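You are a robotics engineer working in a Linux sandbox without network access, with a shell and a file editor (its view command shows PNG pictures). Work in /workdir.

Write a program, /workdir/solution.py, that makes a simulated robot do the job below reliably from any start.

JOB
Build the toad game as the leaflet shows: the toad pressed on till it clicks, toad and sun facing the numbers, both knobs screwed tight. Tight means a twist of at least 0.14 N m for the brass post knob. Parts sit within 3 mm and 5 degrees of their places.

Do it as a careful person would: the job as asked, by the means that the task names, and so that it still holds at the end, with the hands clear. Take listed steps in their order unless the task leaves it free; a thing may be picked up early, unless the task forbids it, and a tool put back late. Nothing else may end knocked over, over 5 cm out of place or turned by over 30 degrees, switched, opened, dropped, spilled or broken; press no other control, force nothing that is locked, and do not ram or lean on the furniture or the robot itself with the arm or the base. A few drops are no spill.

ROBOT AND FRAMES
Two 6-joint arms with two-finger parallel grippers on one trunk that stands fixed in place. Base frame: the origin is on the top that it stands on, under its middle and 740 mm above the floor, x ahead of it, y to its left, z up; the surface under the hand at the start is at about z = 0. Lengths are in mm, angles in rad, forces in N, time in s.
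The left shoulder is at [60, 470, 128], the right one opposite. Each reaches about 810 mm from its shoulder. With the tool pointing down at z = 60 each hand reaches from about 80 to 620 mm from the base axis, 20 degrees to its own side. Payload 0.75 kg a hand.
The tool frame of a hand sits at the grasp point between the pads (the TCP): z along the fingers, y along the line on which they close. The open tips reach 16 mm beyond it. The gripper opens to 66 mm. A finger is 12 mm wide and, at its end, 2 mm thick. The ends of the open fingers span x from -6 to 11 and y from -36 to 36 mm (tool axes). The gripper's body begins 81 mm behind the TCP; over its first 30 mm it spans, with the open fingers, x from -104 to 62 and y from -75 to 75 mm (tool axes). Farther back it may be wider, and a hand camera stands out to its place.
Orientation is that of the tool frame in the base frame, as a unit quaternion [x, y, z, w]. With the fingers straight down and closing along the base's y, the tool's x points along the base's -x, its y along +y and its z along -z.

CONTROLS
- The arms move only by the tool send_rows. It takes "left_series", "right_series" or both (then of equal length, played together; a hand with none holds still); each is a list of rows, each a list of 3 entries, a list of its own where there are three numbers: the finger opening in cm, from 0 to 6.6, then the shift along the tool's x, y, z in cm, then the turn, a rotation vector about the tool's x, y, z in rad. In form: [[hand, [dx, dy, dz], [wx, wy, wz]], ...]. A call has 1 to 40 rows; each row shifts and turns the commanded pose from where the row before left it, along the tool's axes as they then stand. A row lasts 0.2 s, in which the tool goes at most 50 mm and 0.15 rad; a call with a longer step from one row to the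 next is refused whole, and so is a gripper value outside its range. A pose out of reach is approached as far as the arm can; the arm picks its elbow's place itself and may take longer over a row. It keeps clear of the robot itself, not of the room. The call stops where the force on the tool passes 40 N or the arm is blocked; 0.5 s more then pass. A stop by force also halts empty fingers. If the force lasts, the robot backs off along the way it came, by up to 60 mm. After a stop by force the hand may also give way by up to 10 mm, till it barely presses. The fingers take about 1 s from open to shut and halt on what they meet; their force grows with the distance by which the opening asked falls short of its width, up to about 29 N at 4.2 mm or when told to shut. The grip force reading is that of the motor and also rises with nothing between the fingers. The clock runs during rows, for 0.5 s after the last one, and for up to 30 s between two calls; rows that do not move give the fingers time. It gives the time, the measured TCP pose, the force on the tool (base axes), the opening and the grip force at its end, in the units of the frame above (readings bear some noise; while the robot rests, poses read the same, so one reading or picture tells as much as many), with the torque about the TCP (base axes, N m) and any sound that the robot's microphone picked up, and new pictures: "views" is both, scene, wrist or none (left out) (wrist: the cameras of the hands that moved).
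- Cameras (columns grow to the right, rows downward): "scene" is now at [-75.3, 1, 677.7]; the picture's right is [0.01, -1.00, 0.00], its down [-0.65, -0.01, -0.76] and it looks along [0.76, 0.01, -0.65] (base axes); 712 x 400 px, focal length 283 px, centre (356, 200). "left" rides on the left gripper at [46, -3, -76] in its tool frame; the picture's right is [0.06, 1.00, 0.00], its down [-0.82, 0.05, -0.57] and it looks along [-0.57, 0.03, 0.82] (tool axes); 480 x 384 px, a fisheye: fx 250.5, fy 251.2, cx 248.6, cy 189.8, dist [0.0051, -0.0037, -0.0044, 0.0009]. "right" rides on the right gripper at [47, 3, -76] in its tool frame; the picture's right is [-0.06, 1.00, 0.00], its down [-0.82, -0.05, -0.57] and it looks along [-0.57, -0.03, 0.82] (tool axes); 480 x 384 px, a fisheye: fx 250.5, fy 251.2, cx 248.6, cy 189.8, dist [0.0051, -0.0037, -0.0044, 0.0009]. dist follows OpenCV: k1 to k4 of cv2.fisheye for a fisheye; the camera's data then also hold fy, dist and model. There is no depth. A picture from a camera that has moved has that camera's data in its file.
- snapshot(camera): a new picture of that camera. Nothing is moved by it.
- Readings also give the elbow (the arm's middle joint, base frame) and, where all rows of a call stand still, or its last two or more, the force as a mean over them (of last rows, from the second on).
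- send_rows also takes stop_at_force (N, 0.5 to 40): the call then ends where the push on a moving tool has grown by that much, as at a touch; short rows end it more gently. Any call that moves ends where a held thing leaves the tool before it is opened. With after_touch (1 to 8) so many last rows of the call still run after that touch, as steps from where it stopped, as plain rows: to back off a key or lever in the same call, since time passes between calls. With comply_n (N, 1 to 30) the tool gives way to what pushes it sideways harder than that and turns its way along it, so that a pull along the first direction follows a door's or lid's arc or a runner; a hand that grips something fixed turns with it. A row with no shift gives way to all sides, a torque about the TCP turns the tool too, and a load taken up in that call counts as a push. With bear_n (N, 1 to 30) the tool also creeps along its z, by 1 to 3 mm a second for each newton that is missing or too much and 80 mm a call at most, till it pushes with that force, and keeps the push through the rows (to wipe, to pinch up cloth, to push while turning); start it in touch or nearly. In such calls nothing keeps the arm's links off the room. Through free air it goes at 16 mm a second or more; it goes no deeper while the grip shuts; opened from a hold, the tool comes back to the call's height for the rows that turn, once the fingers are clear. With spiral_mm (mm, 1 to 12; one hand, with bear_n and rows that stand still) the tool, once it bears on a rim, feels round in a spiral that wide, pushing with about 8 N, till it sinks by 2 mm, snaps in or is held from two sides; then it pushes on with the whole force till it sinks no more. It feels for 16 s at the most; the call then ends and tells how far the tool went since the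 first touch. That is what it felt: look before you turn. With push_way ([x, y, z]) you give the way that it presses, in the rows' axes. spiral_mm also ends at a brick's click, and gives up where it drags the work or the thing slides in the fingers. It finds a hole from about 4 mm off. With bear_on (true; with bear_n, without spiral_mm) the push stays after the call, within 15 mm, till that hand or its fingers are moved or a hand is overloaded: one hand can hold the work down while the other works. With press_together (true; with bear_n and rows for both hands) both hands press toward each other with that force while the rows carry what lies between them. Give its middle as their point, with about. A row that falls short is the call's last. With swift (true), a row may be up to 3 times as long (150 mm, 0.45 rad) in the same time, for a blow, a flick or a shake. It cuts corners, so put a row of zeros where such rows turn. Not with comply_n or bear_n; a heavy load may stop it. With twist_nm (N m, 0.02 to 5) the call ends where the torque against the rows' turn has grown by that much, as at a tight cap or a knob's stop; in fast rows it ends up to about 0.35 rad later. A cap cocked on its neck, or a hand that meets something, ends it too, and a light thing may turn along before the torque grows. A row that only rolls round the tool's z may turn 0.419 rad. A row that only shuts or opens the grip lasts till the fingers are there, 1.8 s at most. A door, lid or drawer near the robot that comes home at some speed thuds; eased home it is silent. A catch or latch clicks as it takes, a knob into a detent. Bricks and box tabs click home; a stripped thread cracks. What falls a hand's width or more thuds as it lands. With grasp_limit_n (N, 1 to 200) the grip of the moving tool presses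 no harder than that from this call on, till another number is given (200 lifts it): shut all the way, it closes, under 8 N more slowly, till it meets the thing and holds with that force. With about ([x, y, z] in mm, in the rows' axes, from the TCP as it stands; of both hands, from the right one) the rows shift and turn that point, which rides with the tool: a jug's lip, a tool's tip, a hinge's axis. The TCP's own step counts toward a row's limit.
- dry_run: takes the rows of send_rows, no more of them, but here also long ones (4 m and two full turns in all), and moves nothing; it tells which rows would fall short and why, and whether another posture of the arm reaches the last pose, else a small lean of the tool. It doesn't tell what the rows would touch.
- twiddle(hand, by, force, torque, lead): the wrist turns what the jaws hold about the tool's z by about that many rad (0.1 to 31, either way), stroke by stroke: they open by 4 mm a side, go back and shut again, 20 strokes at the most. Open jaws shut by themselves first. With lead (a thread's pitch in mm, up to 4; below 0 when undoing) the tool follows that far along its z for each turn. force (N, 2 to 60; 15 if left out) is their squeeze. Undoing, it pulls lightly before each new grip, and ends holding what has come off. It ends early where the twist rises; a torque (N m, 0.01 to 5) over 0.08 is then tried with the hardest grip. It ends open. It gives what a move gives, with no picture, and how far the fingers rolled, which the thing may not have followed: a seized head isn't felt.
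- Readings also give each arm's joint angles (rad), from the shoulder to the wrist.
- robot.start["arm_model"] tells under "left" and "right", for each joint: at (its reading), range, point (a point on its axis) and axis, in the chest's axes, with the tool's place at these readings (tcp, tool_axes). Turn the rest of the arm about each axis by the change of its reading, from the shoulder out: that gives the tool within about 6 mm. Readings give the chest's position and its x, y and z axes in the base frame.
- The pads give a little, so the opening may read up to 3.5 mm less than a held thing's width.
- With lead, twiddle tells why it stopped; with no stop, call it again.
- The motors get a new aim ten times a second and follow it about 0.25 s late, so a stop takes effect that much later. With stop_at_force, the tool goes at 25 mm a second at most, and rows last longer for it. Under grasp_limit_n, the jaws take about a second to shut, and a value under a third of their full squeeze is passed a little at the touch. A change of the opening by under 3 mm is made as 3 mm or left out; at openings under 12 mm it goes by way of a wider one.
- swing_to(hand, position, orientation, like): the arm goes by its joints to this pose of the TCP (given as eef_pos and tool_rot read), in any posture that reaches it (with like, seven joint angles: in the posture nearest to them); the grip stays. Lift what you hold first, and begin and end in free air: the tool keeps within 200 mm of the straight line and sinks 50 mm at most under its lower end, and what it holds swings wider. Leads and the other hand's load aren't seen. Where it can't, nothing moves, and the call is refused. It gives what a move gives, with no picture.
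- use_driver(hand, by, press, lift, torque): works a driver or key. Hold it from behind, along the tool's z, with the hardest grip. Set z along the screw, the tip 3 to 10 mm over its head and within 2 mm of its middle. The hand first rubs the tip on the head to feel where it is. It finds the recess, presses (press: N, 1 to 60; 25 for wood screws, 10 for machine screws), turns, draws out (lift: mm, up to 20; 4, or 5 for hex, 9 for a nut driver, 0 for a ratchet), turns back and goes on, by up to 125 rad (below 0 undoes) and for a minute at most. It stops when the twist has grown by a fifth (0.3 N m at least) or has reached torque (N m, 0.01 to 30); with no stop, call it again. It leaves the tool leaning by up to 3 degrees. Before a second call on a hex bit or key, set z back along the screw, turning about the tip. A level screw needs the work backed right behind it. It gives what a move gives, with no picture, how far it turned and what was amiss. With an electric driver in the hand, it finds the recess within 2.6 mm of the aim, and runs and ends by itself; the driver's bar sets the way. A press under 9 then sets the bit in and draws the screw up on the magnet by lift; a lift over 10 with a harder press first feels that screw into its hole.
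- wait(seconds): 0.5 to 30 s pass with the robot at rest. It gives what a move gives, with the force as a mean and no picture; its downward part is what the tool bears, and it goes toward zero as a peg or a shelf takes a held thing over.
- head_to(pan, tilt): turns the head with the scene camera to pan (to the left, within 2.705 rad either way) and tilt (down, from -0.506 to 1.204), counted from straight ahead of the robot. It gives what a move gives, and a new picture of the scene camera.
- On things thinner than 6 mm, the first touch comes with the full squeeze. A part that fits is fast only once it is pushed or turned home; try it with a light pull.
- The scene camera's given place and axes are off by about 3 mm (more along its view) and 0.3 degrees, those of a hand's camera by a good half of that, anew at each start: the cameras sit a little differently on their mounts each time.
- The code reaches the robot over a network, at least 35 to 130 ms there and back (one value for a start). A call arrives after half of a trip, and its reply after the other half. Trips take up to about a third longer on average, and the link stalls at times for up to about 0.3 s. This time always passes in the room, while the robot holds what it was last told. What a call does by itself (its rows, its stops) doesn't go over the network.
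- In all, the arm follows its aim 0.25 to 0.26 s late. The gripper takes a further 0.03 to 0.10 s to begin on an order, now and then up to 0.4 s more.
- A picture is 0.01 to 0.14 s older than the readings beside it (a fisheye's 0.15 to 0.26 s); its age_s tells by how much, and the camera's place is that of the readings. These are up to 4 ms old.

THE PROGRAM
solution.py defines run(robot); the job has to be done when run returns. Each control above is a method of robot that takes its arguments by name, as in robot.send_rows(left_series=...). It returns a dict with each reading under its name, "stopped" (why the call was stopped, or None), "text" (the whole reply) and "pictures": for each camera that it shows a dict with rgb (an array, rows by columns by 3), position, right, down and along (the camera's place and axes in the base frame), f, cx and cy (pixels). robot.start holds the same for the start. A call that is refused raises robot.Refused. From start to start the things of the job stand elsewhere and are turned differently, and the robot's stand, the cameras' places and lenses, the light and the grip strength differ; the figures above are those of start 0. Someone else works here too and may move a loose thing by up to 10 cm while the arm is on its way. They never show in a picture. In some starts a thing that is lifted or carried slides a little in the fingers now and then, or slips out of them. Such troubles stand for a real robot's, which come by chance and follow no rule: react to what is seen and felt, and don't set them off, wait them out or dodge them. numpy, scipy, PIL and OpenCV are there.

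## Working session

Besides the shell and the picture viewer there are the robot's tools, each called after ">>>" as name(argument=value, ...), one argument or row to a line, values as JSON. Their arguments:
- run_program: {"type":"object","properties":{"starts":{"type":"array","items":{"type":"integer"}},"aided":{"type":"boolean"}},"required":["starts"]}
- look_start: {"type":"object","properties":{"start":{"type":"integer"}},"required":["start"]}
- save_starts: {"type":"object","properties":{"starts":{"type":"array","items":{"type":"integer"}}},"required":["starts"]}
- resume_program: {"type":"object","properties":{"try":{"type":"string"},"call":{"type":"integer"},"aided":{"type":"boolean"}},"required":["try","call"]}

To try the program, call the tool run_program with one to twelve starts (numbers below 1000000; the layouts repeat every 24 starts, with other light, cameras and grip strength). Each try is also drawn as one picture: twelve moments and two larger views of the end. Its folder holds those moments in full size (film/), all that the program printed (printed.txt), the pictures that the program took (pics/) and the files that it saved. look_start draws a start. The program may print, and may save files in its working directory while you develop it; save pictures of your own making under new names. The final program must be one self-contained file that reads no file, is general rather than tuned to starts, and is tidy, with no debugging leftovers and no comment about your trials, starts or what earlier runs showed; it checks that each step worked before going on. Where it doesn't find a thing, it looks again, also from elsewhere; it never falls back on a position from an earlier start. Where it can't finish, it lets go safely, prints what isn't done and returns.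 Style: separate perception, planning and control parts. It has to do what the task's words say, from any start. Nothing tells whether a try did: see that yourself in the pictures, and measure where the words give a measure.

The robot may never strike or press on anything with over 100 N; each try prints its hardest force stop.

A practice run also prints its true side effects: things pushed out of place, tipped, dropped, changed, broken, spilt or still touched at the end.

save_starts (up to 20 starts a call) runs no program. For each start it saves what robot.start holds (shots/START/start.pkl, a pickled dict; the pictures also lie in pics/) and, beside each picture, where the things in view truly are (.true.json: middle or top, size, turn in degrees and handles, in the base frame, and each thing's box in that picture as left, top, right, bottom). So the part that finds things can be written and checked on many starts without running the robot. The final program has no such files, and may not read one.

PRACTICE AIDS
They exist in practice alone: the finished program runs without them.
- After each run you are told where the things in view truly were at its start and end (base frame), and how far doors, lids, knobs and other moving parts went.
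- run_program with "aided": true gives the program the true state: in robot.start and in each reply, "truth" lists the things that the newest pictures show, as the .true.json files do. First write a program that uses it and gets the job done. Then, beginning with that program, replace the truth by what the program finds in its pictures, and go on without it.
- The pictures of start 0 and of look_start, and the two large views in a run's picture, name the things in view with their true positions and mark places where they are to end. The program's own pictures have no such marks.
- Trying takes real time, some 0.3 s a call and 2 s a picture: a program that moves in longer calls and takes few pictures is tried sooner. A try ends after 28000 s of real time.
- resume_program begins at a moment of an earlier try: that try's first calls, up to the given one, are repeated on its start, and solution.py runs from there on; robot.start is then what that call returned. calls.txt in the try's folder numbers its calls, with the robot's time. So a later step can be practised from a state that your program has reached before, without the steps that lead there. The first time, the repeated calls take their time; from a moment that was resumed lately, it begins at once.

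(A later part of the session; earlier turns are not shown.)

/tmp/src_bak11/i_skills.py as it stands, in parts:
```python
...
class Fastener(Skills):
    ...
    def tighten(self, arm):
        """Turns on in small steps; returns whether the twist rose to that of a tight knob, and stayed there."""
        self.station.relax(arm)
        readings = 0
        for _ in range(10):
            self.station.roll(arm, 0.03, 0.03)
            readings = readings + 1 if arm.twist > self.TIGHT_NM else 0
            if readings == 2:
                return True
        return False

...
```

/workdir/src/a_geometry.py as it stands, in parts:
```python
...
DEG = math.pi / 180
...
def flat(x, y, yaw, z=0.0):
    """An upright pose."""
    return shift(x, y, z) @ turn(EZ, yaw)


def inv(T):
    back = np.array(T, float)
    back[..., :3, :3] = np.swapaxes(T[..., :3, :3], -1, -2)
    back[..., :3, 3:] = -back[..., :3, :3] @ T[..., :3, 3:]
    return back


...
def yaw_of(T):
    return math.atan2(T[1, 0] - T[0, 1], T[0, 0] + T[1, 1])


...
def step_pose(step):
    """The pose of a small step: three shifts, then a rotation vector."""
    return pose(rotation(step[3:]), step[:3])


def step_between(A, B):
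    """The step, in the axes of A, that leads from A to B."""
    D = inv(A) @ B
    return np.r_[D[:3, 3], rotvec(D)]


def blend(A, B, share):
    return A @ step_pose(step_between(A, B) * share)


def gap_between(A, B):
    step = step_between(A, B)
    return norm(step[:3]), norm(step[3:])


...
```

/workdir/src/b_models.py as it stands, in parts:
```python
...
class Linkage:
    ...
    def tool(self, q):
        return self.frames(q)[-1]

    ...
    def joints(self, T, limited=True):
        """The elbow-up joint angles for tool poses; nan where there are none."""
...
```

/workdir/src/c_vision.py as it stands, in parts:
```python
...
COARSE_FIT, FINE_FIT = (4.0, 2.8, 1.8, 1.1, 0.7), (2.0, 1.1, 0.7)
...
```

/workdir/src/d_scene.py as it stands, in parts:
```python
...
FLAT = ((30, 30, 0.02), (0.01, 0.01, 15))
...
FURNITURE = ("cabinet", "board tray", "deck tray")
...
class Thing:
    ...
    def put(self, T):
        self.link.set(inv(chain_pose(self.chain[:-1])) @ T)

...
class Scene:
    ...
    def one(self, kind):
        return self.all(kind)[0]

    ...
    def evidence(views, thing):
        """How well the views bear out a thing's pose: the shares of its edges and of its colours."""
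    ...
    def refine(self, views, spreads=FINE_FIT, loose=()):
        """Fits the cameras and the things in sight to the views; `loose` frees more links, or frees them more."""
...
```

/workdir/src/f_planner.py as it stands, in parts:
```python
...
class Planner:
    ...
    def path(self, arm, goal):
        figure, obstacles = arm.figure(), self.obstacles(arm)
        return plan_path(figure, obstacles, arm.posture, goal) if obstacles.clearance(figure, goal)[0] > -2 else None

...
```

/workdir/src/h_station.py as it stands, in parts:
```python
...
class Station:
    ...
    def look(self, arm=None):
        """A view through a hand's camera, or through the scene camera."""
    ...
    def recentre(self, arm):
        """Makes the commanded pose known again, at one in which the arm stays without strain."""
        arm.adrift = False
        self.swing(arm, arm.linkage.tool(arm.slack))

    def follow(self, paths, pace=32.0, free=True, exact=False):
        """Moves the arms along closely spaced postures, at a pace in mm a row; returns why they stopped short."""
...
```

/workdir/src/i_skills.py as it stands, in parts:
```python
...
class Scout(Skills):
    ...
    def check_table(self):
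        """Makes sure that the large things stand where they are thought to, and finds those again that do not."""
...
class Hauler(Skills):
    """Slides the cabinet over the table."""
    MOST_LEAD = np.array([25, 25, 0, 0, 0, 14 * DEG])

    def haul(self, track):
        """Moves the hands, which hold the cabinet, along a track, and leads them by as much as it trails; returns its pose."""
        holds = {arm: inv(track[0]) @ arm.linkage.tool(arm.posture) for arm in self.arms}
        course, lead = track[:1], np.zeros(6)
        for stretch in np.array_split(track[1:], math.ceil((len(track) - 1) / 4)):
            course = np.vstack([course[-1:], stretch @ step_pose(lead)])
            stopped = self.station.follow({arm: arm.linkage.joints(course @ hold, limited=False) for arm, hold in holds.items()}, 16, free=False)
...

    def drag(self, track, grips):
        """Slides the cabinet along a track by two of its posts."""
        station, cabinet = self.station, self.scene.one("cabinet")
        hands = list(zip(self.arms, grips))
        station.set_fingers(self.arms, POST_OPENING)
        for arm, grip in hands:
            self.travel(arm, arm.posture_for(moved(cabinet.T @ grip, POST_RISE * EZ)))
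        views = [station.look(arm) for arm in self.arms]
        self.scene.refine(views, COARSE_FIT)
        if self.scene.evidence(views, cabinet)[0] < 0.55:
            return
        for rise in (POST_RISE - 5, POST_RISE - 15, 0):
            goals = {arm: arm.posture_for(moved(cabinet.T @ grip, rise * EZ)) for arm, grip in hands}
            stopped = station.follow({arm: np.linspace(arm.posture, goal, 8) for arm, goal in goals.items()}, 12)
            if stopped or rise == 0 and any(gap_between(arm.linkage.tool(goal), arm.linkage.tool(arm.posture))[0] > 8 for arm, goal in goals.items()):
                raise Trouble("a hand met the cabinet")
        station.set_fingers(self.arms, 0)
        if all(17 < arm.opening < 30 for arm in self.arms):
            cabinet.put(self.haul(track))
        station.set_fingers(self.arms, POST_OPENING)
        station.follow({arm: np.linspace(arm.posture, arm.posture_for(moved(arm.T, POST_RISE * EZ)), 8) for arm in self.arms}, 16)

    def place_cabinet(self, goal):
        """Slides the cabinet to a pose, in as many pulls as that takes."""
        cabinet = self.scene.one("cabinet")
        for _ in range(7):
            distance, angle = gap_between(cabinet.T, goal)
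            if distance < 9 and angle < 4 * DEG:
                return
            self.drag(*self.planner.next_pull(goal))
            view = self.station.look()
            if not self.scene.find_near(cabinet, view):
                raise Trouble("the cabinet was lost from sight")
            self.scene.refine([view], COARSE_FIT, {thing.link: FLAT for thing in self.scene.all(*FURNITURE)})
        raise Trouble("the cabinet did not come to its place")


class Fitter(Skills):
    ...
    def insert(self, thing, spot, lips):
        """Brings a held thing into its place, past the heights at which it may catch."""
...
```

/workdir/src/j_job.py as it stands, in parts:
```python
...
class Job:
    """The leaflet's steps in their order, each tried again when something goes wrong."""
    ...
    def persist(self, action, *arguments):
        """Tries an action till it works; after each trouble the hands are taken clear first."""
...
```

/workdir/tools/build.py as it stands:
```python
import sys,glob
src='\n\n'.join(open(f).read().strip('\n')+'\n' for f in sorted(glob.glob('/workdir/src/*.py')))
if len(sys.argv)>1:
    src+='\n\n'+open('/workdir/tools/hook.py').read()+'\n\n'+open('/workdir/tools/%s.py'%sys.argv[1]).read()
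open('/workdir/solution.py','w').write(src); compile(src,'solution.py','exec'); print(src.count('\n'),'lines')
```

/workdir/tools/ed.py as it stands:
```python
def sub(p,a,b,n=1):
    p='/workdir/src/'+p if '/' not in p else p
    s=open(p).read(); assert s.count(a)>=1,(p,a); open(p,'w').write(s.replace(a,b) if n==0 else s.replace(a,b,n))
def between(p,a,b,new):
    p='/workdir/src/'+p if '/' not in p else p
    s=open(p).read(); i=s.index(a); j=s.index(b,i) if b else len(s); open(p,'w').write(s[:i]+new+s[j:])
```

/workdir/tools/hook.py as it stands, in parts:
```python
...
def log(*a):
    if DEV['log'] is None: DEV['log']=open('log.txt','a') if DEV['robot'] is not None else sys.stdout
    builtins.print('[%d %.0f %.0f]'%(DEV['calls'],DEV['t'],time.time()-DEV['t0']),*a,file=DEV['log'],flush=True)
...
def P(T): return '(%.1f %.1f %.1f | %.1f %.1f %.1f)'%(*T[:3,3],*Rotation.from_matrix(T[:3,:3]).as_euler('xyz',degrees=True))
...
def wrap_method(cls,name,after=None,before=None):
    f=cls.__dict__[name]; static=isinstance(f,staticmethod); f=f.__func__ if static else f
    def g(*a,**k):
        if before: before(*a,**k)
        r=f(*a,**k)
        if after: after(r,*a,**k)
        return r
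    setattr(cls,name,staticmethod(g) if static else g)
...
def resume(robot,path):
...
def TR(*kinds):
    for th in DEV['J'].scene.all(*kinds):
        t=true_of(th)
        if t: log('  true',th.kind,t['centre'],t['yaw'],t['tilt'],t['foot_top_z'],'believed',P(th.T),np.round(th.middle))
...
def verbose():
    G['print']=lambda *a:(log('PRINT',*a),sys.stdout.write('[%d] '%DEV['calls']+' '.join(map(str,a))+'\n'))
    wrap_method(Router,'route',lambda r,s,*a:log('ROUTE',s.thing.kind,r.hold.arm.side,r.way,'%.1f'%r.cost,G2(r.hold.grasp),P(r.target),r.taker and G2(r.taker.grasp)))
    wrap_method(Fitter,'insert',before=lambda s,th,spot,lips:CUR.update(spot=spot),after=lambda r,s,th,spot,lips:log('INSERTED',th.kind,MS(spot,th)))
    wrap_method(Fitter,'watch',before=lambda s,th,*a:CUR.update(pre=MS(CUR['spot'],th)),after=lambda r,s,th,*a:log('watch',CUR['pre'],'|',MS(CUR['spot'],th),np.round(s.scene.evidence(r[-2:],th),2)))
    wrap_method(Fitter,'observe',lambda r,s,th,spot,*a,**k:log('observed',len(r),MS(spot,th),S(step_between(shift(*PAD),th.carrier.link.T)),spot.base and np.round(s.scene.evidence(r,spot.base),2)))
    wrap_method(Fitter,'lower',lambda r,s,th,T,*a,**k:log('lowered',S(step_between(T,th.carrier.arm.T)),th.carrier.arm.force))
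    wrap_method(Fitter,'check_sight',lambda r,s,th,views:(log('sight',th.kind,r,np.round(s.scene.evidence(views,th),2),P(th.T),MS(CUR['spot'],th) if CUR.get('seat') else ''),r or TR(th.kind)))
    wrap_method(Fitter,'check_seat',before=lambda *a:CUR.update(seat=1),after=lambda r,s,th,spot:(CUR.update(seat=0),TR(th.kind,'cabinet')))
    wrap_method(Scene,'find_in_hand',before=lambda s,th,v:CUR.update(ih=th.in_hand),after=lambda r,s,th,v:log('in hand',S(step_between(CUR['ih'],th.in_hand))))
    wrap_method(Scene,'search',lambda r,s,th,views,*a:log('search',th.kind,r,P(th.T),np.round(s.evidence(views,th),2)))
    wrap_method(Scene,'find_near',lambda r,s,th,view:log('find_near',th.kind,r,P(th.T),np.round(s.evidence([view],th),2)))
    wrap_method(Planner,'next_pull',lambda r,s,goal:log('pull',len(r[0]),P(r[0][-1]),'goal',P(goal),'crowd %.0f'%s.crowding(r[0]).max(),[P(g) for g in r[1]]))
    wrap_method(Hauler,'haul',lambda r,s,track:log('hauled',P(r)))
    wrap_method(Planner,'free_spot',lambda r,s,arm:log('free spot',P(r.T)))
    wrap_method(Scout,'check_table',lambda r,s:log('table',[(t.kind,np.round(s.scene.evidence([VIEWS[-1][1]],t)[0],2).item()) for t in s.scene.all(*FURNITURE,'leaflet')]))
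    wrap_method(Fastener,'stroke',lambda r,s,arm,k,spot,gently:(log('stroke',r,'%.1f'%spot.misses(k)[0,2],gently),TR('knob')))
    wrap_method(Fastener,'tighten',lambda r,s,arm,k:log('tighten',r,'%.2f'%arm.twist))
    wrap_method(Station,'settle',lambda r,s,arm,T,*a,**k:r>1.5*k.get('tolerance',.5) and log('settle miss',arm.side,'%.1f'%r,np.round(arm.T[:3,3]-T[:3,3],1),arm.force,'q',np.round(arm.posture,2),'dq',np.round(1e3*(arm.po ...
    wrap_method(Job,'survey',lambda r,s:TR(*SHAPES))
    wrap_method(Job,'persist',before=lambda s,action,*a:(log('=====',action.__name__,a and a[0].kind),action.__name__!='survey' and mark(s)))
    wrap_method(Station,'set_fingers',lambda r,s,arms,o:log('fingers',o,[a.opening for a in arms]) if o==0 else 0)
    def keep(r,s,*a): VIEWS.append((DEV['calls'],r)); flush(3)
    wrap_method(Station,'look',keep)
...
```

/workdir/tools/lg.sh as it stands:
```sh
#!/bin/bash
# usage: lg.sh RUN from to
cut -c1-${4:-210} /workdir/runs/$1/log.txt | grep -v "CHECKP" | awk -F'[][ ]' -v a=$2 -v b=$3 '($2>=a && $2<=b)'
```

View /workdir/view/a.png

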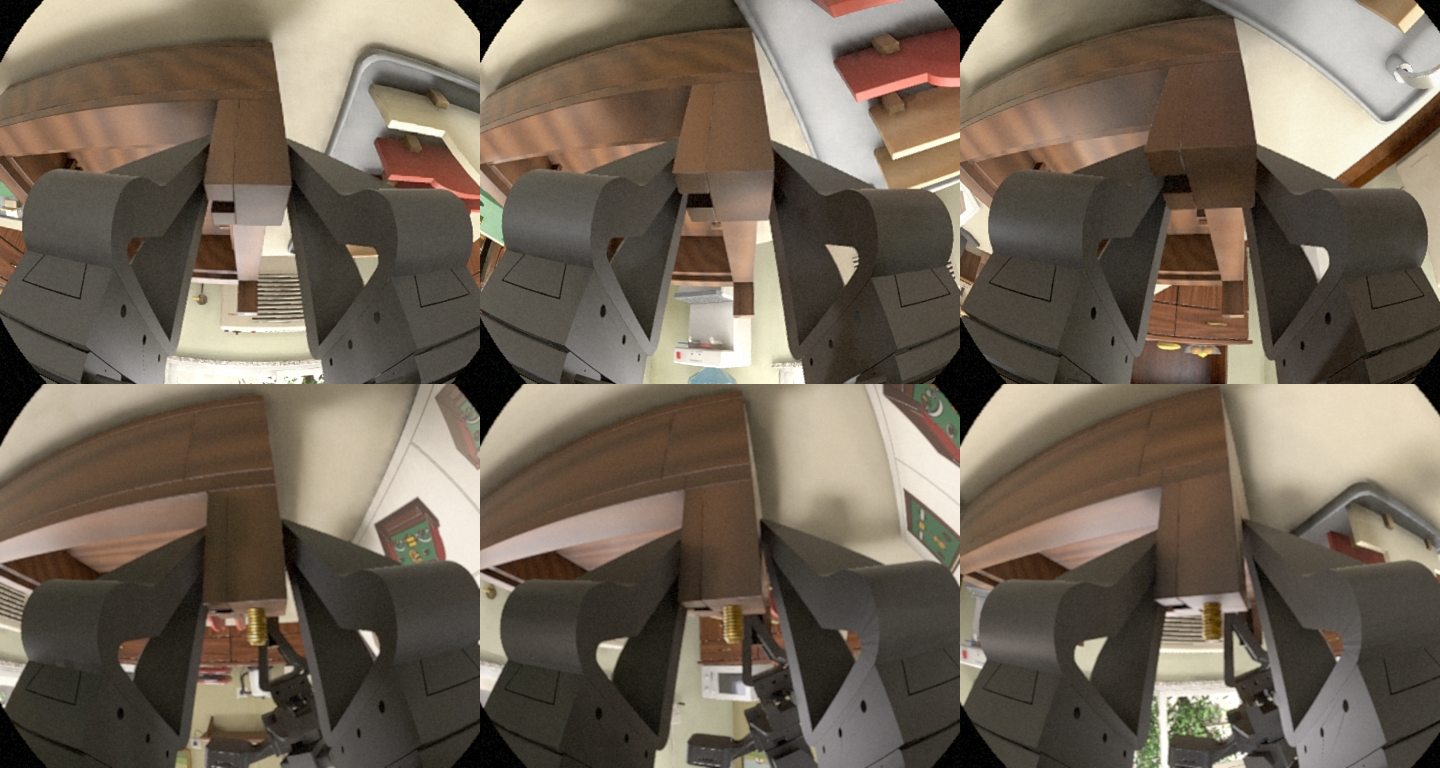

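```bash
cd /workdir; cat > /tmp/e3.py <<'E'
import sys; sys.path.insert(0,'/workdir/tools')
from ed import *
between('i_skills.py','    MOST_LEAD = ','    def drag(self','''    MOST_LEAD, MOST_CREEP = np.array([25, 25, 0, 0, 0, 14 * DEG]), 10.0

    def haul(self, track):
        """Moves the hands, which hold the cabinet, along a track, led by as much as it trails, till a post has crept in the fingers."""
        station, cabinet = self.station, self.scene.one("cabinet")
        planned = [inv(track[0]) @ arm.linkage.tool(arm.posture) for arm in self.arms]
        holds = first = np.array([inv(cabinet.T) @ arm.T for arm in self.arms])
        course, lead = track[:1], np.zeros(6)
        for stretch in np.array_split(track[1:], math.ceil((len(track) - 1) / 4)):
            course = np.vstack([course[-1:], stretch @ step_pose(lead)])
            stopped = station.follow({arm: arm.linkage.joints(course @ hold, limited=False) for arm, hold in zip(self.arms, planned)}, 16, free=False)
            middle = blend(*[arm.T for arm in self.arms] @ inv(holds), 0.5)
            cabinet.put(flat(*middle[:2, 3], yaw_of(middle)))
            self.scene.refine([station.look(arm) for arm in self.arms], COARSE_FIT, {cabinet.link: FLAT})
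            holds = np.array([inv(cabinet.T) @ arm.T for arm in self.arms])
            lead = np.clip(lead + 0.8 * step_between(cabinet.T, stretch[-1]), -self.MOST_LEAD, self.MOST_LEAD)
            if stopped or np.abs(holds - first)[:, :2, 3].max() > self.MOST_CREEP:
                break
        for arm in self.arms:
            station.recentre(arm)

''')
sub('i_skills.py','            cabinet.put(self.haul(track))\n','            self.haul(track)\n')
sub('i_skills.py','        for _ in range(7):\n            distance, angle = gap_between(cabinet.T, goal)','        for _ in range(10):\n            distance, angle = gap_between(cabinet.T, goal)')
sub('/workdir/tools/hook.py',"log('hauled',P(r))","(log('hauled',P(s.scene.one('cabinet').T),[a.opening for a in s.arms]),TR('cabinet'))")
E
python3 /tmp/e3.py; cat > tools/x_haul.py <<'E'
verbose(); Job.ATTEMPTS=2
@guarded
def run(robot):
    J=resume(robot,'053_start212/c44')
    def after(r,s,views,spreads=None,loose=()):
        if len(loose)==1: TR('cabinet'); log([P(inv(s.one('cabinet').T)@a.T) for a in J.station.arms],np.round(s.evidence(views,s.one('cabinet')),2))
    wrap_method(Scene,'refine',after)
    J.persist(J.set_cabinet); J.scout.check_table(); TR(*FURNITURE)
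E
python3 tools/build.py x_haul
```

```text
3036 lines
```

>>> resume_program(
  try="053_start212",
  call=44,
  aided=true,
)

```text
start 212: the program ran to its end; ended at 262 s after 72 calls; force stops 0; side effects: none; picture: runs/056_start212/film.png
truly, at the start (base frame, mm): toad game cabinet middle [499.0, -9.0, 59.0], turned -171.0 degrees; cream sun board middle [392.0, 289.0, 58.0], turned 89.0 degrees; red side board middle [438.0, 288.0, 32.0], turned 89.0 degrees; red side board middle [484.0, 287.0, 32.0], turned 89.0 degrees; pale divider middle [530.0, 287.0, 28.0], turned 89.0 degrees; pale divider middle [576.0, 286.0, 28.0], turned 89.0 degrees; green deck middle [420.0, -295.0, 40.0], turned 90.0 degrees; yellow paddle wheel middle [565.0, -295.0, 16.0], turned 90.0 degrees; chrome bridge middle [628.0, 225.0, 23.0], turned 89.0 degrees; chrome bridge middle [626.0, 374.0, 23.0], turned -142.0 degrees; brass toad middle [569.0, -213.0, 34.0], turned 90.0 degrees; brass post knob middle [455.0, -453.0, 9.0], turned 107.0 degrees; brass post knob middle [584.0, -390.0, 14.0], turned 158.0 degrees; toad game leaflet middle [187.0, 10.0, 133.0], turned 91.0 degrees; grey parts tray middle [470.0, -295.0, 12.0], turned 90.0 degrees; grey parts tray middle [514.0, 287.0, 10.0], turned 89.0 degrees
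truly, at the end (base frame, mm): toad game cabinet middle [429.0, -5.0, 59.0], turned 89.0 degrees; cream sun board middle [397.0, 298.0, 58.0], turned 89.0 degrees; red side board middle [443.0, 298.0, 32.0], turned 89.0 degrees; red side board middle [489.0, 297.0, 32.0], turned 89.0 degrees; pale divider middle [535.0, 296.0, 28.0], turned 89.0 degrees; pale divider middle [581.0, 295.0, 28.0], turned 89.0 degrees; green deck middle [417.0, -301.0, 40.0], turned 90.0 degrees; yellow paddle wheel middle [562.0, -303.0, 16.0], turned 90.0 degrees; chrome bridge middle [631.0, 235.0, 23.0], turned 89.0 degrees; chrome bridge middle [630.0, 384.0, 23.0], turned -142.0 degrees; brass toad middle [565.0, -222.0, 34.0], turned 89.0 degrees; brass post knob middle [455.0, -453.0, 9.0], turned 107.0 degrees; brass post knob middle [579.0, -399.0, 14.0], turned 158.0 degrees; toad game leaflet middle [187.0, 10.0, 133.0], turned 91.0 degrees; grey parts tray middle [520.0, 301.0, 10.0], turned 89.0 degrees; grey parts tray middle [465.0, -307.0, 12.0], turned 89.0 degrees
```

```bash
cd /workdir; tools/lg.sh 056_start212 44 200 220
```

```text
[44 153 0] ===== set_cabinet ()
[45 153 1] table [('cabinet', 0.91), ('deck tray', 0.92), ('leaflet', 0.84), ('board tray', 0.93)]
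[45 153 3] pull 21 (505.0 -2.4 0.0 | 0.0 0.0 113.7) goal (430.0 -2.4 0.0 | 0.0 0.0 90.0) crowd 17 ['(121.9 -98.0 94.5 | 180.0 20.0 -0.0)', '(122.0 100.1 94.3 | 180.0 35.0 90.0)']
[56 180 27] fingers 0 [23.8, 23.8]
[60 184 37]   true cabinet [502.0, -1.0, 59.0] 180.0 0 [0.0, 117.0] believed (501.1 -0.6 0.0 | -0.0 -0.0 179.8) [501.  -1.  58.]
[60 184 37] ['(119.4 -98.2 89.3 | -179.6 19.4 -2.5)', '(122.7 96.3 88.5 | -179.6 34.2 87.3)'] [0.84 0.88]
[64 189 47]   true cabinet [505.0, 3.0, 59.0] 165.0 0 [0.0, 118.0] believed (504.0 3.4 -0.0 | 0.0 0.0 165.2) [504.   3.  58.]
[64 189 47] ['(111.9 -97.9 85.8 | -179.8 19.0 -7.3)', '(122.8 94.4 88.2 | -179.8 34.1 82.8)'] [0.84 0.86]
[65 189 51] slow swing 2.9
[66 193 53] hauled (504.0 3.4 -0.0 | 0.0 0.0 165.2) [24.5, 24.8]
[66 193 53]   true cabinet [505.0, 3.0, 59.0] 165.0 0 [0.0, 118.0] believed (504.0 3.4 -0.0 | 0.0 0.0 165.2) [504.   3.  58.]
[70 197 58] find_near cabinet True (503.5 4.4 -0.0 | 0.0 0.0 165.3) [0.89 0.87]
[70 197 60] pull 27 (430.0 -2.4 0.0 | 0.0 0.0 90.0) goal (430.0 -2.4 0.0 | 0.0 0.0 90.0) crowd 19 ['(122.0 -91.0 90.8 | -180.0 -35.0 -90.0)', '(-122.0 100.1 94.3 | 180.0 35.0 90.0)']
[81 220 82] fingers 0 [23.8, 23.8]
[85 223 91]   true cabinet [492.0, -5.0, 59.0] 158.0 0 [0.0, 117.0] believed (490.3 -3.4 0.0 | -0.0 0.0 158.5) [490.  -3.  58.]
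[85 223 91] ['(122.3 -91.5 90.3 | -179.9 -34.4 -90.6)', '(-121.9 103.4 90.3 | -179.9 33.9 89.5)'] [0.83 0.88]
[89 228 105]   true cabinet [493.0, -7.0, 59.0] 142.0 0 [0.0, 117.0] believed (491.7 -6.5 -0.0 | -0.0 -0.0 142.6) [492.  -6.  58.]
[89 228 105] ['(122.5 -93.9 86.5 | -179.6 -34.5 -91.9)', '(-122.0 104.3 88.2 | -179.4 34.1 88.8)'] [0.84 0.86]
[93 233 130]   true cabinet [493.0, -2.0, 59.0] 126.0 0 [0.0, 118.0] believed (496.9 0.3 -0.0 | 0.0 0.0 126.1) [497.   0.  58.]
[93 233 130] ['(122.6 -87.7 86.1 | -179.8 -34.4 -91.8)', '(-115.1 106.8 87.8 | -179.5 33.2 88.6)'] [0.56 0.76]
[97 240 145]   true cabinet [488.0, 1.0, 59.0] 109.0 0 [0.0, 117.0] believed (487.4 -0.5 0.0 | -0.0 0.0 109.4) [487.  -1.  58.]
[97 240 145] ['(122.1 -95.3 85.7 | -179.7 -34.0 -90.7)', '(-115.2 107.3 85.6 | -178.7 32.6 89.7)'] [0.73 0.85]
[101 244 155]   true cabinet [489.0, 0.0, 59.0] 93.0 0 [0.0, 118.0] believed (489.7 -1.7 0.0 | -0.0 -0.0 94.1) [490.  -2.  58.]
[101 244 155] ['(122.0 -95.6 85.3 | -179.9 -34.4 -90.3)', '(-115.4 109.7 87.4 | -179.3 33.7 88.8)'] [0.73 0.76]
[105 248 162]   true cabinet [466.0, 1.0, 59.0] 89.0 0 [0.0, 117.0] believed (466.0 3.9 0.0 | -0.0 0.0 89.4) [466.   4.  58.]
[105 248 162] ['(122.0 -95.1 84.3 | -179.9 -34.3 -90.2)', '(-121.8 108.5 86.7 | -179.1 33.5 89.4)'] [0.85 0.74]
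[109 251 175]   true cabinet [431.0, -5.0, 59.0] 89.0 0 [0.0, 117.0] believed (430.5 -1.5 0.0 | -0.0 0.0 89.8) [430.  -1.  58.]
[109 251 175] ['(122.0 -94.0 83.3 | -179.9 -34.2 -90.2)', '(-121.8 109.0 87.2 | -179.2 33.7 89.3)'] [0.84 0.78]
[110 251 178] slow swing 3.6
[111 256 180] hauled (430.5 -1.5 0.0 | -0.0 0.0 89.8) [23.8, 24.0]
[111 256 180]   true cabinet [429.0, -5.0, 59.0] 89.0 0 [0.0, 117.0] believed (430.5 -1.5 0.0 | -0.0 0.0 89.8) [430.  -1.  58.]
[115 260 185] find_near cabinet True (428.1 -3.6 0.0 | -0.0 0.0 89.6) [0.9  0.79]
[116 260 187] table [('cabinet', 0.9), ('deck tray', 0.95), ('leaflet', 0.85), ('board tray', 0.91)]
[116 260 187]   true cabinet [429.0, -5.0, 59.0] 89.0 0 [0.0, 117.0] believed (429.0 -3.5 0.0 | 0.0 0.0 89.6) [429.  -4.  58.]
[116 260 187]   true deck tray [465.0, -307.0, 12.0] 89.0 0 [0.0, 23.0] believed (465.2 -305.9 -0.0 | 0.0 -0.0 89.6) [ 465. -306.   11.]
[116 260 187]   true board tray [520.0, 301.0, 10.0] 89.0 0 [0.0, 19.0] believed (518.0 303.8 0.0 | 0.0 -0.0 89.7) [518. 304.  10.]
```

```bash
cd /workdir; cat /tmp/s1.txt | tail -1; python3 tools/build.py x_full; df -h /workdir | tail -1
```

```text
20 [430.  -4.] pull21/c18 pull15/c12 divi:L divi:L deck:R knob:R knob:L views1 toad:R whee:R brid:L brid:L sun :L side:L side:L side:Rh knob:R room3.0 knob:L room2.6 | calls 755 pics 211 t 1138 cpu 54 
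3031 lines
/dev/vda        252G   16G   66G  20% /
```

>>> run_program(
  starts=[216,222,227,230,231,237],
  aided=true,
)

```text
start 216: the program ran to its end; ended at 1722 s after 1240 calls; force stops 0; side effects: none; picture: runs/057_start216/film.png
truly, at the start (base frame, mm): toad game cabinet middle [525.0, 2.0, 59.0], turned 90.0 degrees; cream sun board middle [357.0, 319.0, 58.0], turned 83.0 degrees; red side board middle [402.0, 314.0, 32.0], turned 83.0 degrees; red side board middle [448.0, 309.0, 32.0], turned 83.0 degrees; pale divider middle [494.0, 303.0, 28.0], turned 83.0 degrees; pale divider middle [539.0, 298.0, 28.0], turned 83.0 degrees; green deck middle [433.0, -282.0, 40.0], turned 89.0 degrees; yellow paddle wheel middle [578.0, -283.0, 16.0], turned 89.0 degrees; chrome bridge middle [585.0, 232.0, 23.0], turned 83.0 degrees; chrome bridge middle [627.0, 351.0, 22.0], turned -53.0 degrees; brass toad middle [582.0, -202.0, 34.0], turned 89.0 degrees; brass post knob middle [498.0, -455.0, 9.0], turned 142.0 degrees; brass post knob middle [621.0, -445.0, 9.0], turned -131.0 degrees; toad game leaflet middle [171.0, 116.0, 133.0], turned 94.0 degrees; grey parts tray middle [483.0, -283.0, 12.0], turned 89.0 degrees; grey parts tray middle [478.0, 305.0, 10.0], turned 83.0 degrees
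truly, at the end (base frame, mm): toad game cabinet middle [431.0, 12.0, 59.0], turned 90.0 degrees; cream sun board middle [332.0, 12.0, 119.0], turned 90.0 degrees; red side board middle [431.0, -110.0, 93.0], turned 0.0 degrees; red side board middle [430.0, 134.0, 93.0], turned -180.0 degrees; pale divider middle [430.0, 47.0, 33.0], turned -180.0 degrees; pale divider middle [431.0, -23.0, 33.0], turned -180.0 degrees; green deck middle [432.0, 13.0, 75.0], turned 90.0 degrees; yellow paddle wheel middle [477.0, 12.0, 84.0], turned 90.0 degrees; chrome bridge middle [477.0, -57.0, 84.0], turned 90.0 degrees; chrome bridge middle [477.0, 83.0, 84.0], turned -90.0 degrees; brass toad middle [405.0, 13.0, 95.0], turned 90.0 degrees; brass post knob middle [331.0, -113.0, 115.0], turned -118.0 degrees; brass post knob middle [330.0, 136.0, 115.0], turned -154.0 degrees; grey parts tray middle [478.0, 305.0, 10.0], turned 83.0 degrees; grey parts tray middle [483.0, -282.0, 12.0], turned 89.0 degrees; toad game leaflet middle [171.0, 116.0, 133.0], turned 94.0 degrees
[379] Trouble: the knob is not where it was.
[1240] open {} calls 1240 t 1722 real 2859

start 222: the program ran to its end; ended at 1928 s after 1319 calls; force stops 0; side effects: none; picture: runs/057_start222/film.png
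truly, at the start (base frame, mm): toad game cabinet middle [471.0, 68.0, 59.0], turned 12.0 degrees; cream sun board middle [398.0, 355.0, 58.0], turned 90.0 degrees; red side board middle [444.0, 355.0, 32.0], turned 90.0 degrees; red side board middle [490.0, 355.0, 32.0], turned 90.0 degrees; pale divider middle [536.0, 355.0, 28.0], turned 90.0 degrees; pale divider middle [582.0, 355.0, 28.0], turned 90.0 degrees; green deck middle [467.0, -234.0, 40.0], turned 88.0 degrees; yellow paddle wheel middle [615.0, -269.0, 16.0], turned -78.0 degrees; chrome bridge middle [635.0, 295.0, 23.0], turned 90.0 degrees; chrome bridge middle [676.0, 433.0, 22.0], turned -132.0 degrees; brass toad middle [618.0, -156.0, 34.0], turned 88.0 degrees; brass post knob middle [584.0, -337.0, 14.0], turned 88.0 degrees; brass post knob middle [593.0, -401.0, 9.0], turned 84.0 degrees; toad game leaflet middle [191.0, 23.0, 133.0], turned 88.0 degrees; grey parts tray middle [517.0, -235.0, 12.0], turned 88.0 degrees
truly, at the end (base frame, mm): toad game cabinet middle [429.0, 61.0, 59.0], turned 90.0 degrees; cream sun board middle [330.0, 61.0, 119.0], turned 90.0 degrees; red side board middle [429.0, 183.0, 93.0], turned 0.0 degrees; red side board middle [428.0, -61.0, 93.0], turned 0.0 degrees; pale divider middle [429.0, 96.0, 33.0], turned 180.0 degrees; green deck middle [430.0, 61.0, 75.0], turned 90.0 degrees; yellow paddle wheel middle [475.0, 60.0, 84.0], turned -90.0 degrees; chrome bridge middle [476.0, 131.0, 84.0], turned 90.0 degrees; chrome bridge middle [475.0, -9.0, 84.0], turned 89.0 degrees; brass toad middle [403.0, 61.0, 95.0], turned 88.0 degrees; brass post knob middle [329.0, 186.0, 115.0], turned -42.0 degrees; brass post knob middle [328.0, -63.0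, 115.0], turned 48.0 degrees; grey parts tray middle [516.0, 364.0, 10.0], turned 88.0 degrees; grey parts tray middle [520.0, -242.0, 12.0], turned 89.0 degrees
[445] Trouble: the knob sits askew in the hand.
[454] Trouble: the knob sits askew in the hand.
[741] Trouble: the bridge sits askew in the hand.
[1319] open {} calls 1319 t 1928 real 3200

start 227: the program ran to its end; ended at 1861 s after 1332 calls; force stops 0; side effects: none; picture: runs/057_start227/film.png
truly, at the start (base frame, mm): toad game cabinet middle [434.0, 6.0, 59.0], turned 91.0 degrees; cream sun board middle [348.0, 305.0, 58.0], turned 90.0 degrees; red side board middle [394.0, 305.0, 32.0], turned 90.0 degrees; red side board middle [440.0, 305.0, 32.0], turned 90.0 degrees; pale divider middle [486.0, 305.0, 28.0], turned 90.0 degrees; pale divider middle [532.0, 305.0, 28.0], turned 90.0 degrees; green deck middle [429.0, -280.0, 40.0], turned 89.0 degrees; yellow paddle wheel middle [596.0, -449.0, 11.0], turned 43.0 degrees; chrome bridge middle [585.0, 245.0, 23.0], turned 90.0 degrees; chrome bridge middle [635.0, 278.0, 18.0], turned 105.0 degrees; brass toad middle [579.0, -201.0, 34.0], turned 89.0 degrees; brass post knob middle [505.0, -447.0, 9.0], turned 88.0 degrees; brass post knob middle [589.0, -309.0, 14.0], turned -49.0 degrees; toad game leaflet middle [174.0, 124.0, 133.0], turned 92.0 degrees; grey parts tray middle [470.0, 305.0, 10.0], turned 90.0 degrees; grey parts tray middle [479.0, -281.0, 12.0], turned 89.0 degrees
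truly, at the end (base frame, mm): toad game cabinet middle [433.0, 7.0, 59.0], turned 91.0 degrees; cream sun board middle [334.0, 5.0, 119.0], turned 91.0 degrees; red side board middle [434.0, -116.0, 93.0], turned 1.0 degrees; red side board middle [431.0, 129.0, 93.0], turned -179.0 degrees; pale divider middle [433.0, 41.0, 33.0], turned -179.0 degrees; pale divider middle [433.0, -28.0, 33.0], turned 1.0 degrees; green deck middle [434.0, 7.0, 75.0], turned 91.0 degrees; yellow paddle wheel middle [479.0, 8.0, 84.0], turned 91.0 degrees; chrome bridge middle [477.0, 78.0, 84.0], turned 91.0 degrees; chrome bridge middle [479.0, -61.0, 84.0], turned 91.0 degrees; brass toad middle [407.0, 7.0, 95.0], turned 91.0 degrees; brass post knob middle [334.0, -119.0, 115.0], turned -175.0 degrees; brass post knob middle [331.0, 130.0, 115.0], turned -151.0 degrees; grey parts tray middle [469.0, 305.0, 10.0], turned 90.0 degrees; grey parts tray middle [479.0, -281.0, 12.0], turned 89.0 degrees; toad game leaflet middle [174.0, 124.0, 133.0], turned 92.0 degrees
[576] Trouble: the bridge does not sit in its place.
[784] Trouble: the sun board stuck on its way in.
[901] Trouble: the side board slipped out of the left hand.
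[1332] open {} calls 1332 t 1861 real 3167

start 230: the program ran to its end; ended at 1726 s after 1230 calls; force stops 0; side effects: none; picture: runs/057_start230/film.png
truly, at the start (base frame, mm): toad game cabinet middle [524.0, -57.0, 59.0], turned -171.0 degrees; cream sun board middle [358.0, 267.0, 58.0], turned 86.0 degrees; red side board middle [404.0, 264.0, 32.0], turned 86.0 degrees; red side board middle [450.0, 261.0, 32.0], turned 86.0 degrees; pale divider middle [496.0, 258.0, 28.0], turned 86.0 degrees; pale divider middle [542.0, 255.0, 28.0], turned 86.0 degrees; green deck middle [420.0, -345.0, 40.0], turned 90.0 degrees; yellow paddle wheel middle [554.0, -368.0, 16.0], turned 7.0 degrees; chrome bridge middle [591.0, 192.0, 23.0], turned 86.0 degrees; chrome bridge middle [599.0, 286.0, 23.0], turned -39.0 degrees; brass toad middle [569.0, -263.0, 34.0], turned 90.0 degrees; brass post knob middle [581.0, -496.0, 9.0], turned -163.0 degrees; brass post knob middle [468.0, -504.0, 9.0], turned 12.0 degrees; toad game leaflet middle [181.0, -12.0, 133.0], turned 91.0 degrees; grey parts tray middle [480.0, 259.0, 10.0], turned 86.0 degrees; grey parts tray middle [470.0, -345.0, 12.0], turned 90.0 degrees
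truly, at the end (base frame, mm): toad game cabinet middle [422.0, -43.0, 59.0], turned 91.0 degrees; cream sun board middle [324.0, -45.0, 119.0], turned 91.0 degrees; red side board middle [424.0, -165.0, 93.0], turned 1.0 degrees; red side board middle [420.0, 80.0, 93.0], turned -179.0 degrees; pale divider middle [421.0, -8.0, 33.0], turned -179.0 degrees; pale divider middle [423.0, -77.0, 33.0], turned 1.0 degrees; green deck middle [423.0, -42.0, 75.0], turned 91.0 degrees; yellow paddle wheel middle [468.0, -42.0, 84.0], turned 91.0 degrees; chrome bridge middle [469.0, -111.0, 84.0], turned 91.0 degrees; chrome bridge middle [468.0, 29.0, 84.0], turned -89.0 degrees; brass toad middle [397.0, -42.0, 95.0], turned 91.0 degrees; brass post knob middle [320.0, 80.0, 115.0], turned -18.0 degrees; brass post knob middle [324.0, -168.0, 115.0], turned 51.0 degrees; grey parts tray middle [470.0, -345.0, 12.0], turned 90.0 degrees; grey parts tray middle [480.0, 265.0, 10.0], turned 87.0 degrees
[1230] open {} calls 1230 t 1726 real 2860

start 231: the program ran to its end; ended at 1715 s after 1161 calls; force stops 0; side effects: none; picture: runs/057_start231/film.png
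truly, at the start (base frame, mm): toad game cabinet middle [483.0, 47.0, 59.0], turned 16.0 degrees; cream sun board middle [404.0, 351.0, 58.0], turned 91.0 degrees; red side board middle [450.0, 352.0, 32.0], turned 91.0 degrees; red side board middle [496.0, 353.0, 32.0], turned 91.0 degrees; pale divider middle [542.0, 354.0, 28.0], turned 91.0 degrees; pale divider middle [588.0, 355.0, 28.0], turned 91.0 degrees; green deck middle [470.0, -245.0, 40.0], turned 90.0 degrees; yellow paddle wheel middle [540.0, -397.0, 11.0], turned 18.0 degrees; chrome bridge middle [643.0, 296.0, 23.0], turned 91.0 degrees; chrome bridge middle [691.0, 374.0, 22.0], turned 177.0 degrees; brass toad middle [619.0, -163.0, 34.0], turned 90.0 degrees; brass post knob middle [590.0, -345.0, 14.0], turned 90.0 degrees; brass post knob middle [608.0, -293.0, 14.0], turned 55.0 degrees; toad game leaflet middle [200.0, -37.0, 133.0], turned 92.0 degrees; grey parts tray middle [520.0, -245.0, 12.0], turned 90.0 degrees
truly, at the end (base frame, mm): toad game cabinet middle [435.0, 56.0, 59.0], turned 91.0 degrees; cream sun board middle [336.0, 53.0, 119.0], turned 91.0 degrees; red side board middle [432.0, 178.0, 93.0], turned -179.0 degrees; red side board middle [437.0, -66.0, 93.0], turned 1.0 degrees; pale divider middle [433.0, 91.0, 33.0], turned -179.0 degrees; pale divider middle [435.0, 21.0, 33.0], turned -179.0 degrees; green deck middle [436.0, 56.0, 75.0], turned 91.0 degrees; yellow paddle wheel middle [481.0, 55.0, 84.0], turned 91.0 degrees; chrome bridge middle [479.0, 127.0, 84.0], turned 91.0 degrees; chrome bridge middle [482.0, -13.0, 84.0], turned 91.0 degrees; brass toad middle [409.0, 55.0, 95.0], turned 89.0 degrees; brass post knob middle [404.0, -98.0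, 13.0], turned 17.0 degrees; brass post knob middle [332.0, 178.0, 115.0], turned 126.0 degrees; grey parts tray middle [525.0, 358.0, 10.0], turned 90.0 degrees; grey parts tray middle [522.0, -249.0, 12.0], turned 90.0 degrees
[438] Trouble: the toad sits askew in the hand.
[1147] Trouble: the knob is not on its stud.
[1155] Trouble: there is no way to bring the knob to its place.
[1156] Trouble: there is no way to bring the knob to its place.
[1157] Trouble: there is no way to bring the knob to its place.
[1158] Trouble: there is no way to bring the knob to its place.
[1159] Trouble: there is no way to bring the knob to its place.
[1159] Stopped there were too many troubles with one step
[1161] open {'knob': 1} calls 1161 t 1715 real 2844

start 237: the program ran to its end; ended at 3245 s after 2889 calls; force stops 0; side effects: none; picture: runs/057_start237/film.png
truly, at the start (base frame, mm): toad game cabinet middle [500.0, -20.0, 59.0], turned 171.0 degrees; cream sun board middle [356.0, 370.0, 58.0], turned 66.0 degrees; red side board middle [398.0, 351.0, 32.0], turned 66.0 degrees; red side board middle [440.0, 333.0, 32.0], turned 66.0 degrees; pale divider middle [482.0, 315.0, 28.0], turned 66.0 degrees; pale divider middle [524.0, 296.0, 28.0], turned 66.0 degrees; green deck middle [420.0, -295.0, 40.0], turned 90.0 degrees; yellow paddle wheel middle [463.0, -453.0, 11.0], turned 3.0 degrees; chrome bridge middle [549.0, 220.0, 23.0], turned 66.0 degrees; chrome bridge middle [580.0, 295.0, 23.0], turned 116.0 degrees; brass toad middle [569.0, -213.0, 34.0], turned 90.0 degrees; brass post knob middle [567.0, -313.0, 14.0], turned -20.0 degrees; brass post knob middle [585.0, -360.0, 14.0], turned 90.0 degrees; toad game leaflet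 middle [182.0, -92.0, 133.0], turned 90.0 degrees; grey parts tray middle [470.0, -295.0, 12.0], turned 90.0 degrees; grey parts tray middle [467.0, 321.0, 10.0], turned 66.0 degrees
truly, at the end (base frame, mm): toad game cabinet middle [423.0, 17.0, 59.0], turned 92.0 degrees; cream sun board middle [359.0, 371.0, 58.0], turned 69.0 degrees; red side board middle [401.0, 354.0, 32.0], turned 69.0 degrees; red side board middle [444.0, 337.0, 32.0], turned 69.0 degrees; pale divider middle [425.0, -18.0, 33.0], turned 2.0 degrees; green deck middle [422.0, 16.0, 75.0], turned 92.0 degrees; yellow paddle wheel middle [263.0, 377.0, 11.0], turned 72.0 degrees; chrome bridge middle [555.0, 226.0, 23.0], turned 68.0 degrees; chrome bridge middle [585.0, 302.0, 23.0], turned 117.0 degrees; brass toad middle [396.0, 16.0, 95.0], turned 91.0 degrees; brass post knob middle [566.0, -318.0, 14.0], turned -19.0 degrees; brass post knob middle [269.0, 201.0, 9.0], turned -37.0 degrees; grey parts tray middle [473.0, 327.0, 10.0], turned 69.0 degrees; grey parts tray middle [468.0, -301.0, 12.0], turned 91.0 degrees; toad game leaflet middle [182.0, -92.0, 133.0], turned 90.0 degrees
[462] Trouble: the toad lies otherwise than planned.
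[868] Trouble: the wheel does not go in.
[1414] Trouble: the wheel does not go in.
[1792] Trouble: the wheel does not go in.
[2338] Trouble: the wheel does not go in.
[2876] Trouble: the wheel does not go in.
[2881] Trouble: the left arm finds no free path.
[2881] Stopped there were too many troubles with one step
[2889] open {'wheel': 1, 'bridge': 2, 'sun board': 1, 'side board': 2, 'knob': 2} calls 2889 t 3245 real 6645
```

```bash
cd /workdir; ls; ls runs | tail -20; wc -l src/*.py; cat tools/lg.sh
```

```text
pics
runs
shots
solution.py
src
start0
tools
view
053_start195
053_start198
053_start199
053_start200
053_start203
053_start205
053_start206
053_start207
053_start212
053_start213
053_start214
054_start212
055_start212
056_start212
057_start216
057_start222
057_start227
057_start230
057_start231
057_start237
   300 src/a_geometry.py
   208 src/b_models.py
   390 src/c_vision.py
   352 src/d_scene.py
   149 src/e_kinematics.py
   236 src/f_planner.py
   245 src/g_routes.py
   313 src/h_station.py
   527 src/i_skills.py
   122 src/j_job.py
  2842 total
#!/bin/bash
# usage: lg.sh RUN from to
cut -c1-${4:-210} /workdir/runs/$1/log.txt | grep -v "CHECKP" | awk -F'[][ ]' -v a=$2 -v b=$3 '($2>=a && $2<=b)'
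```

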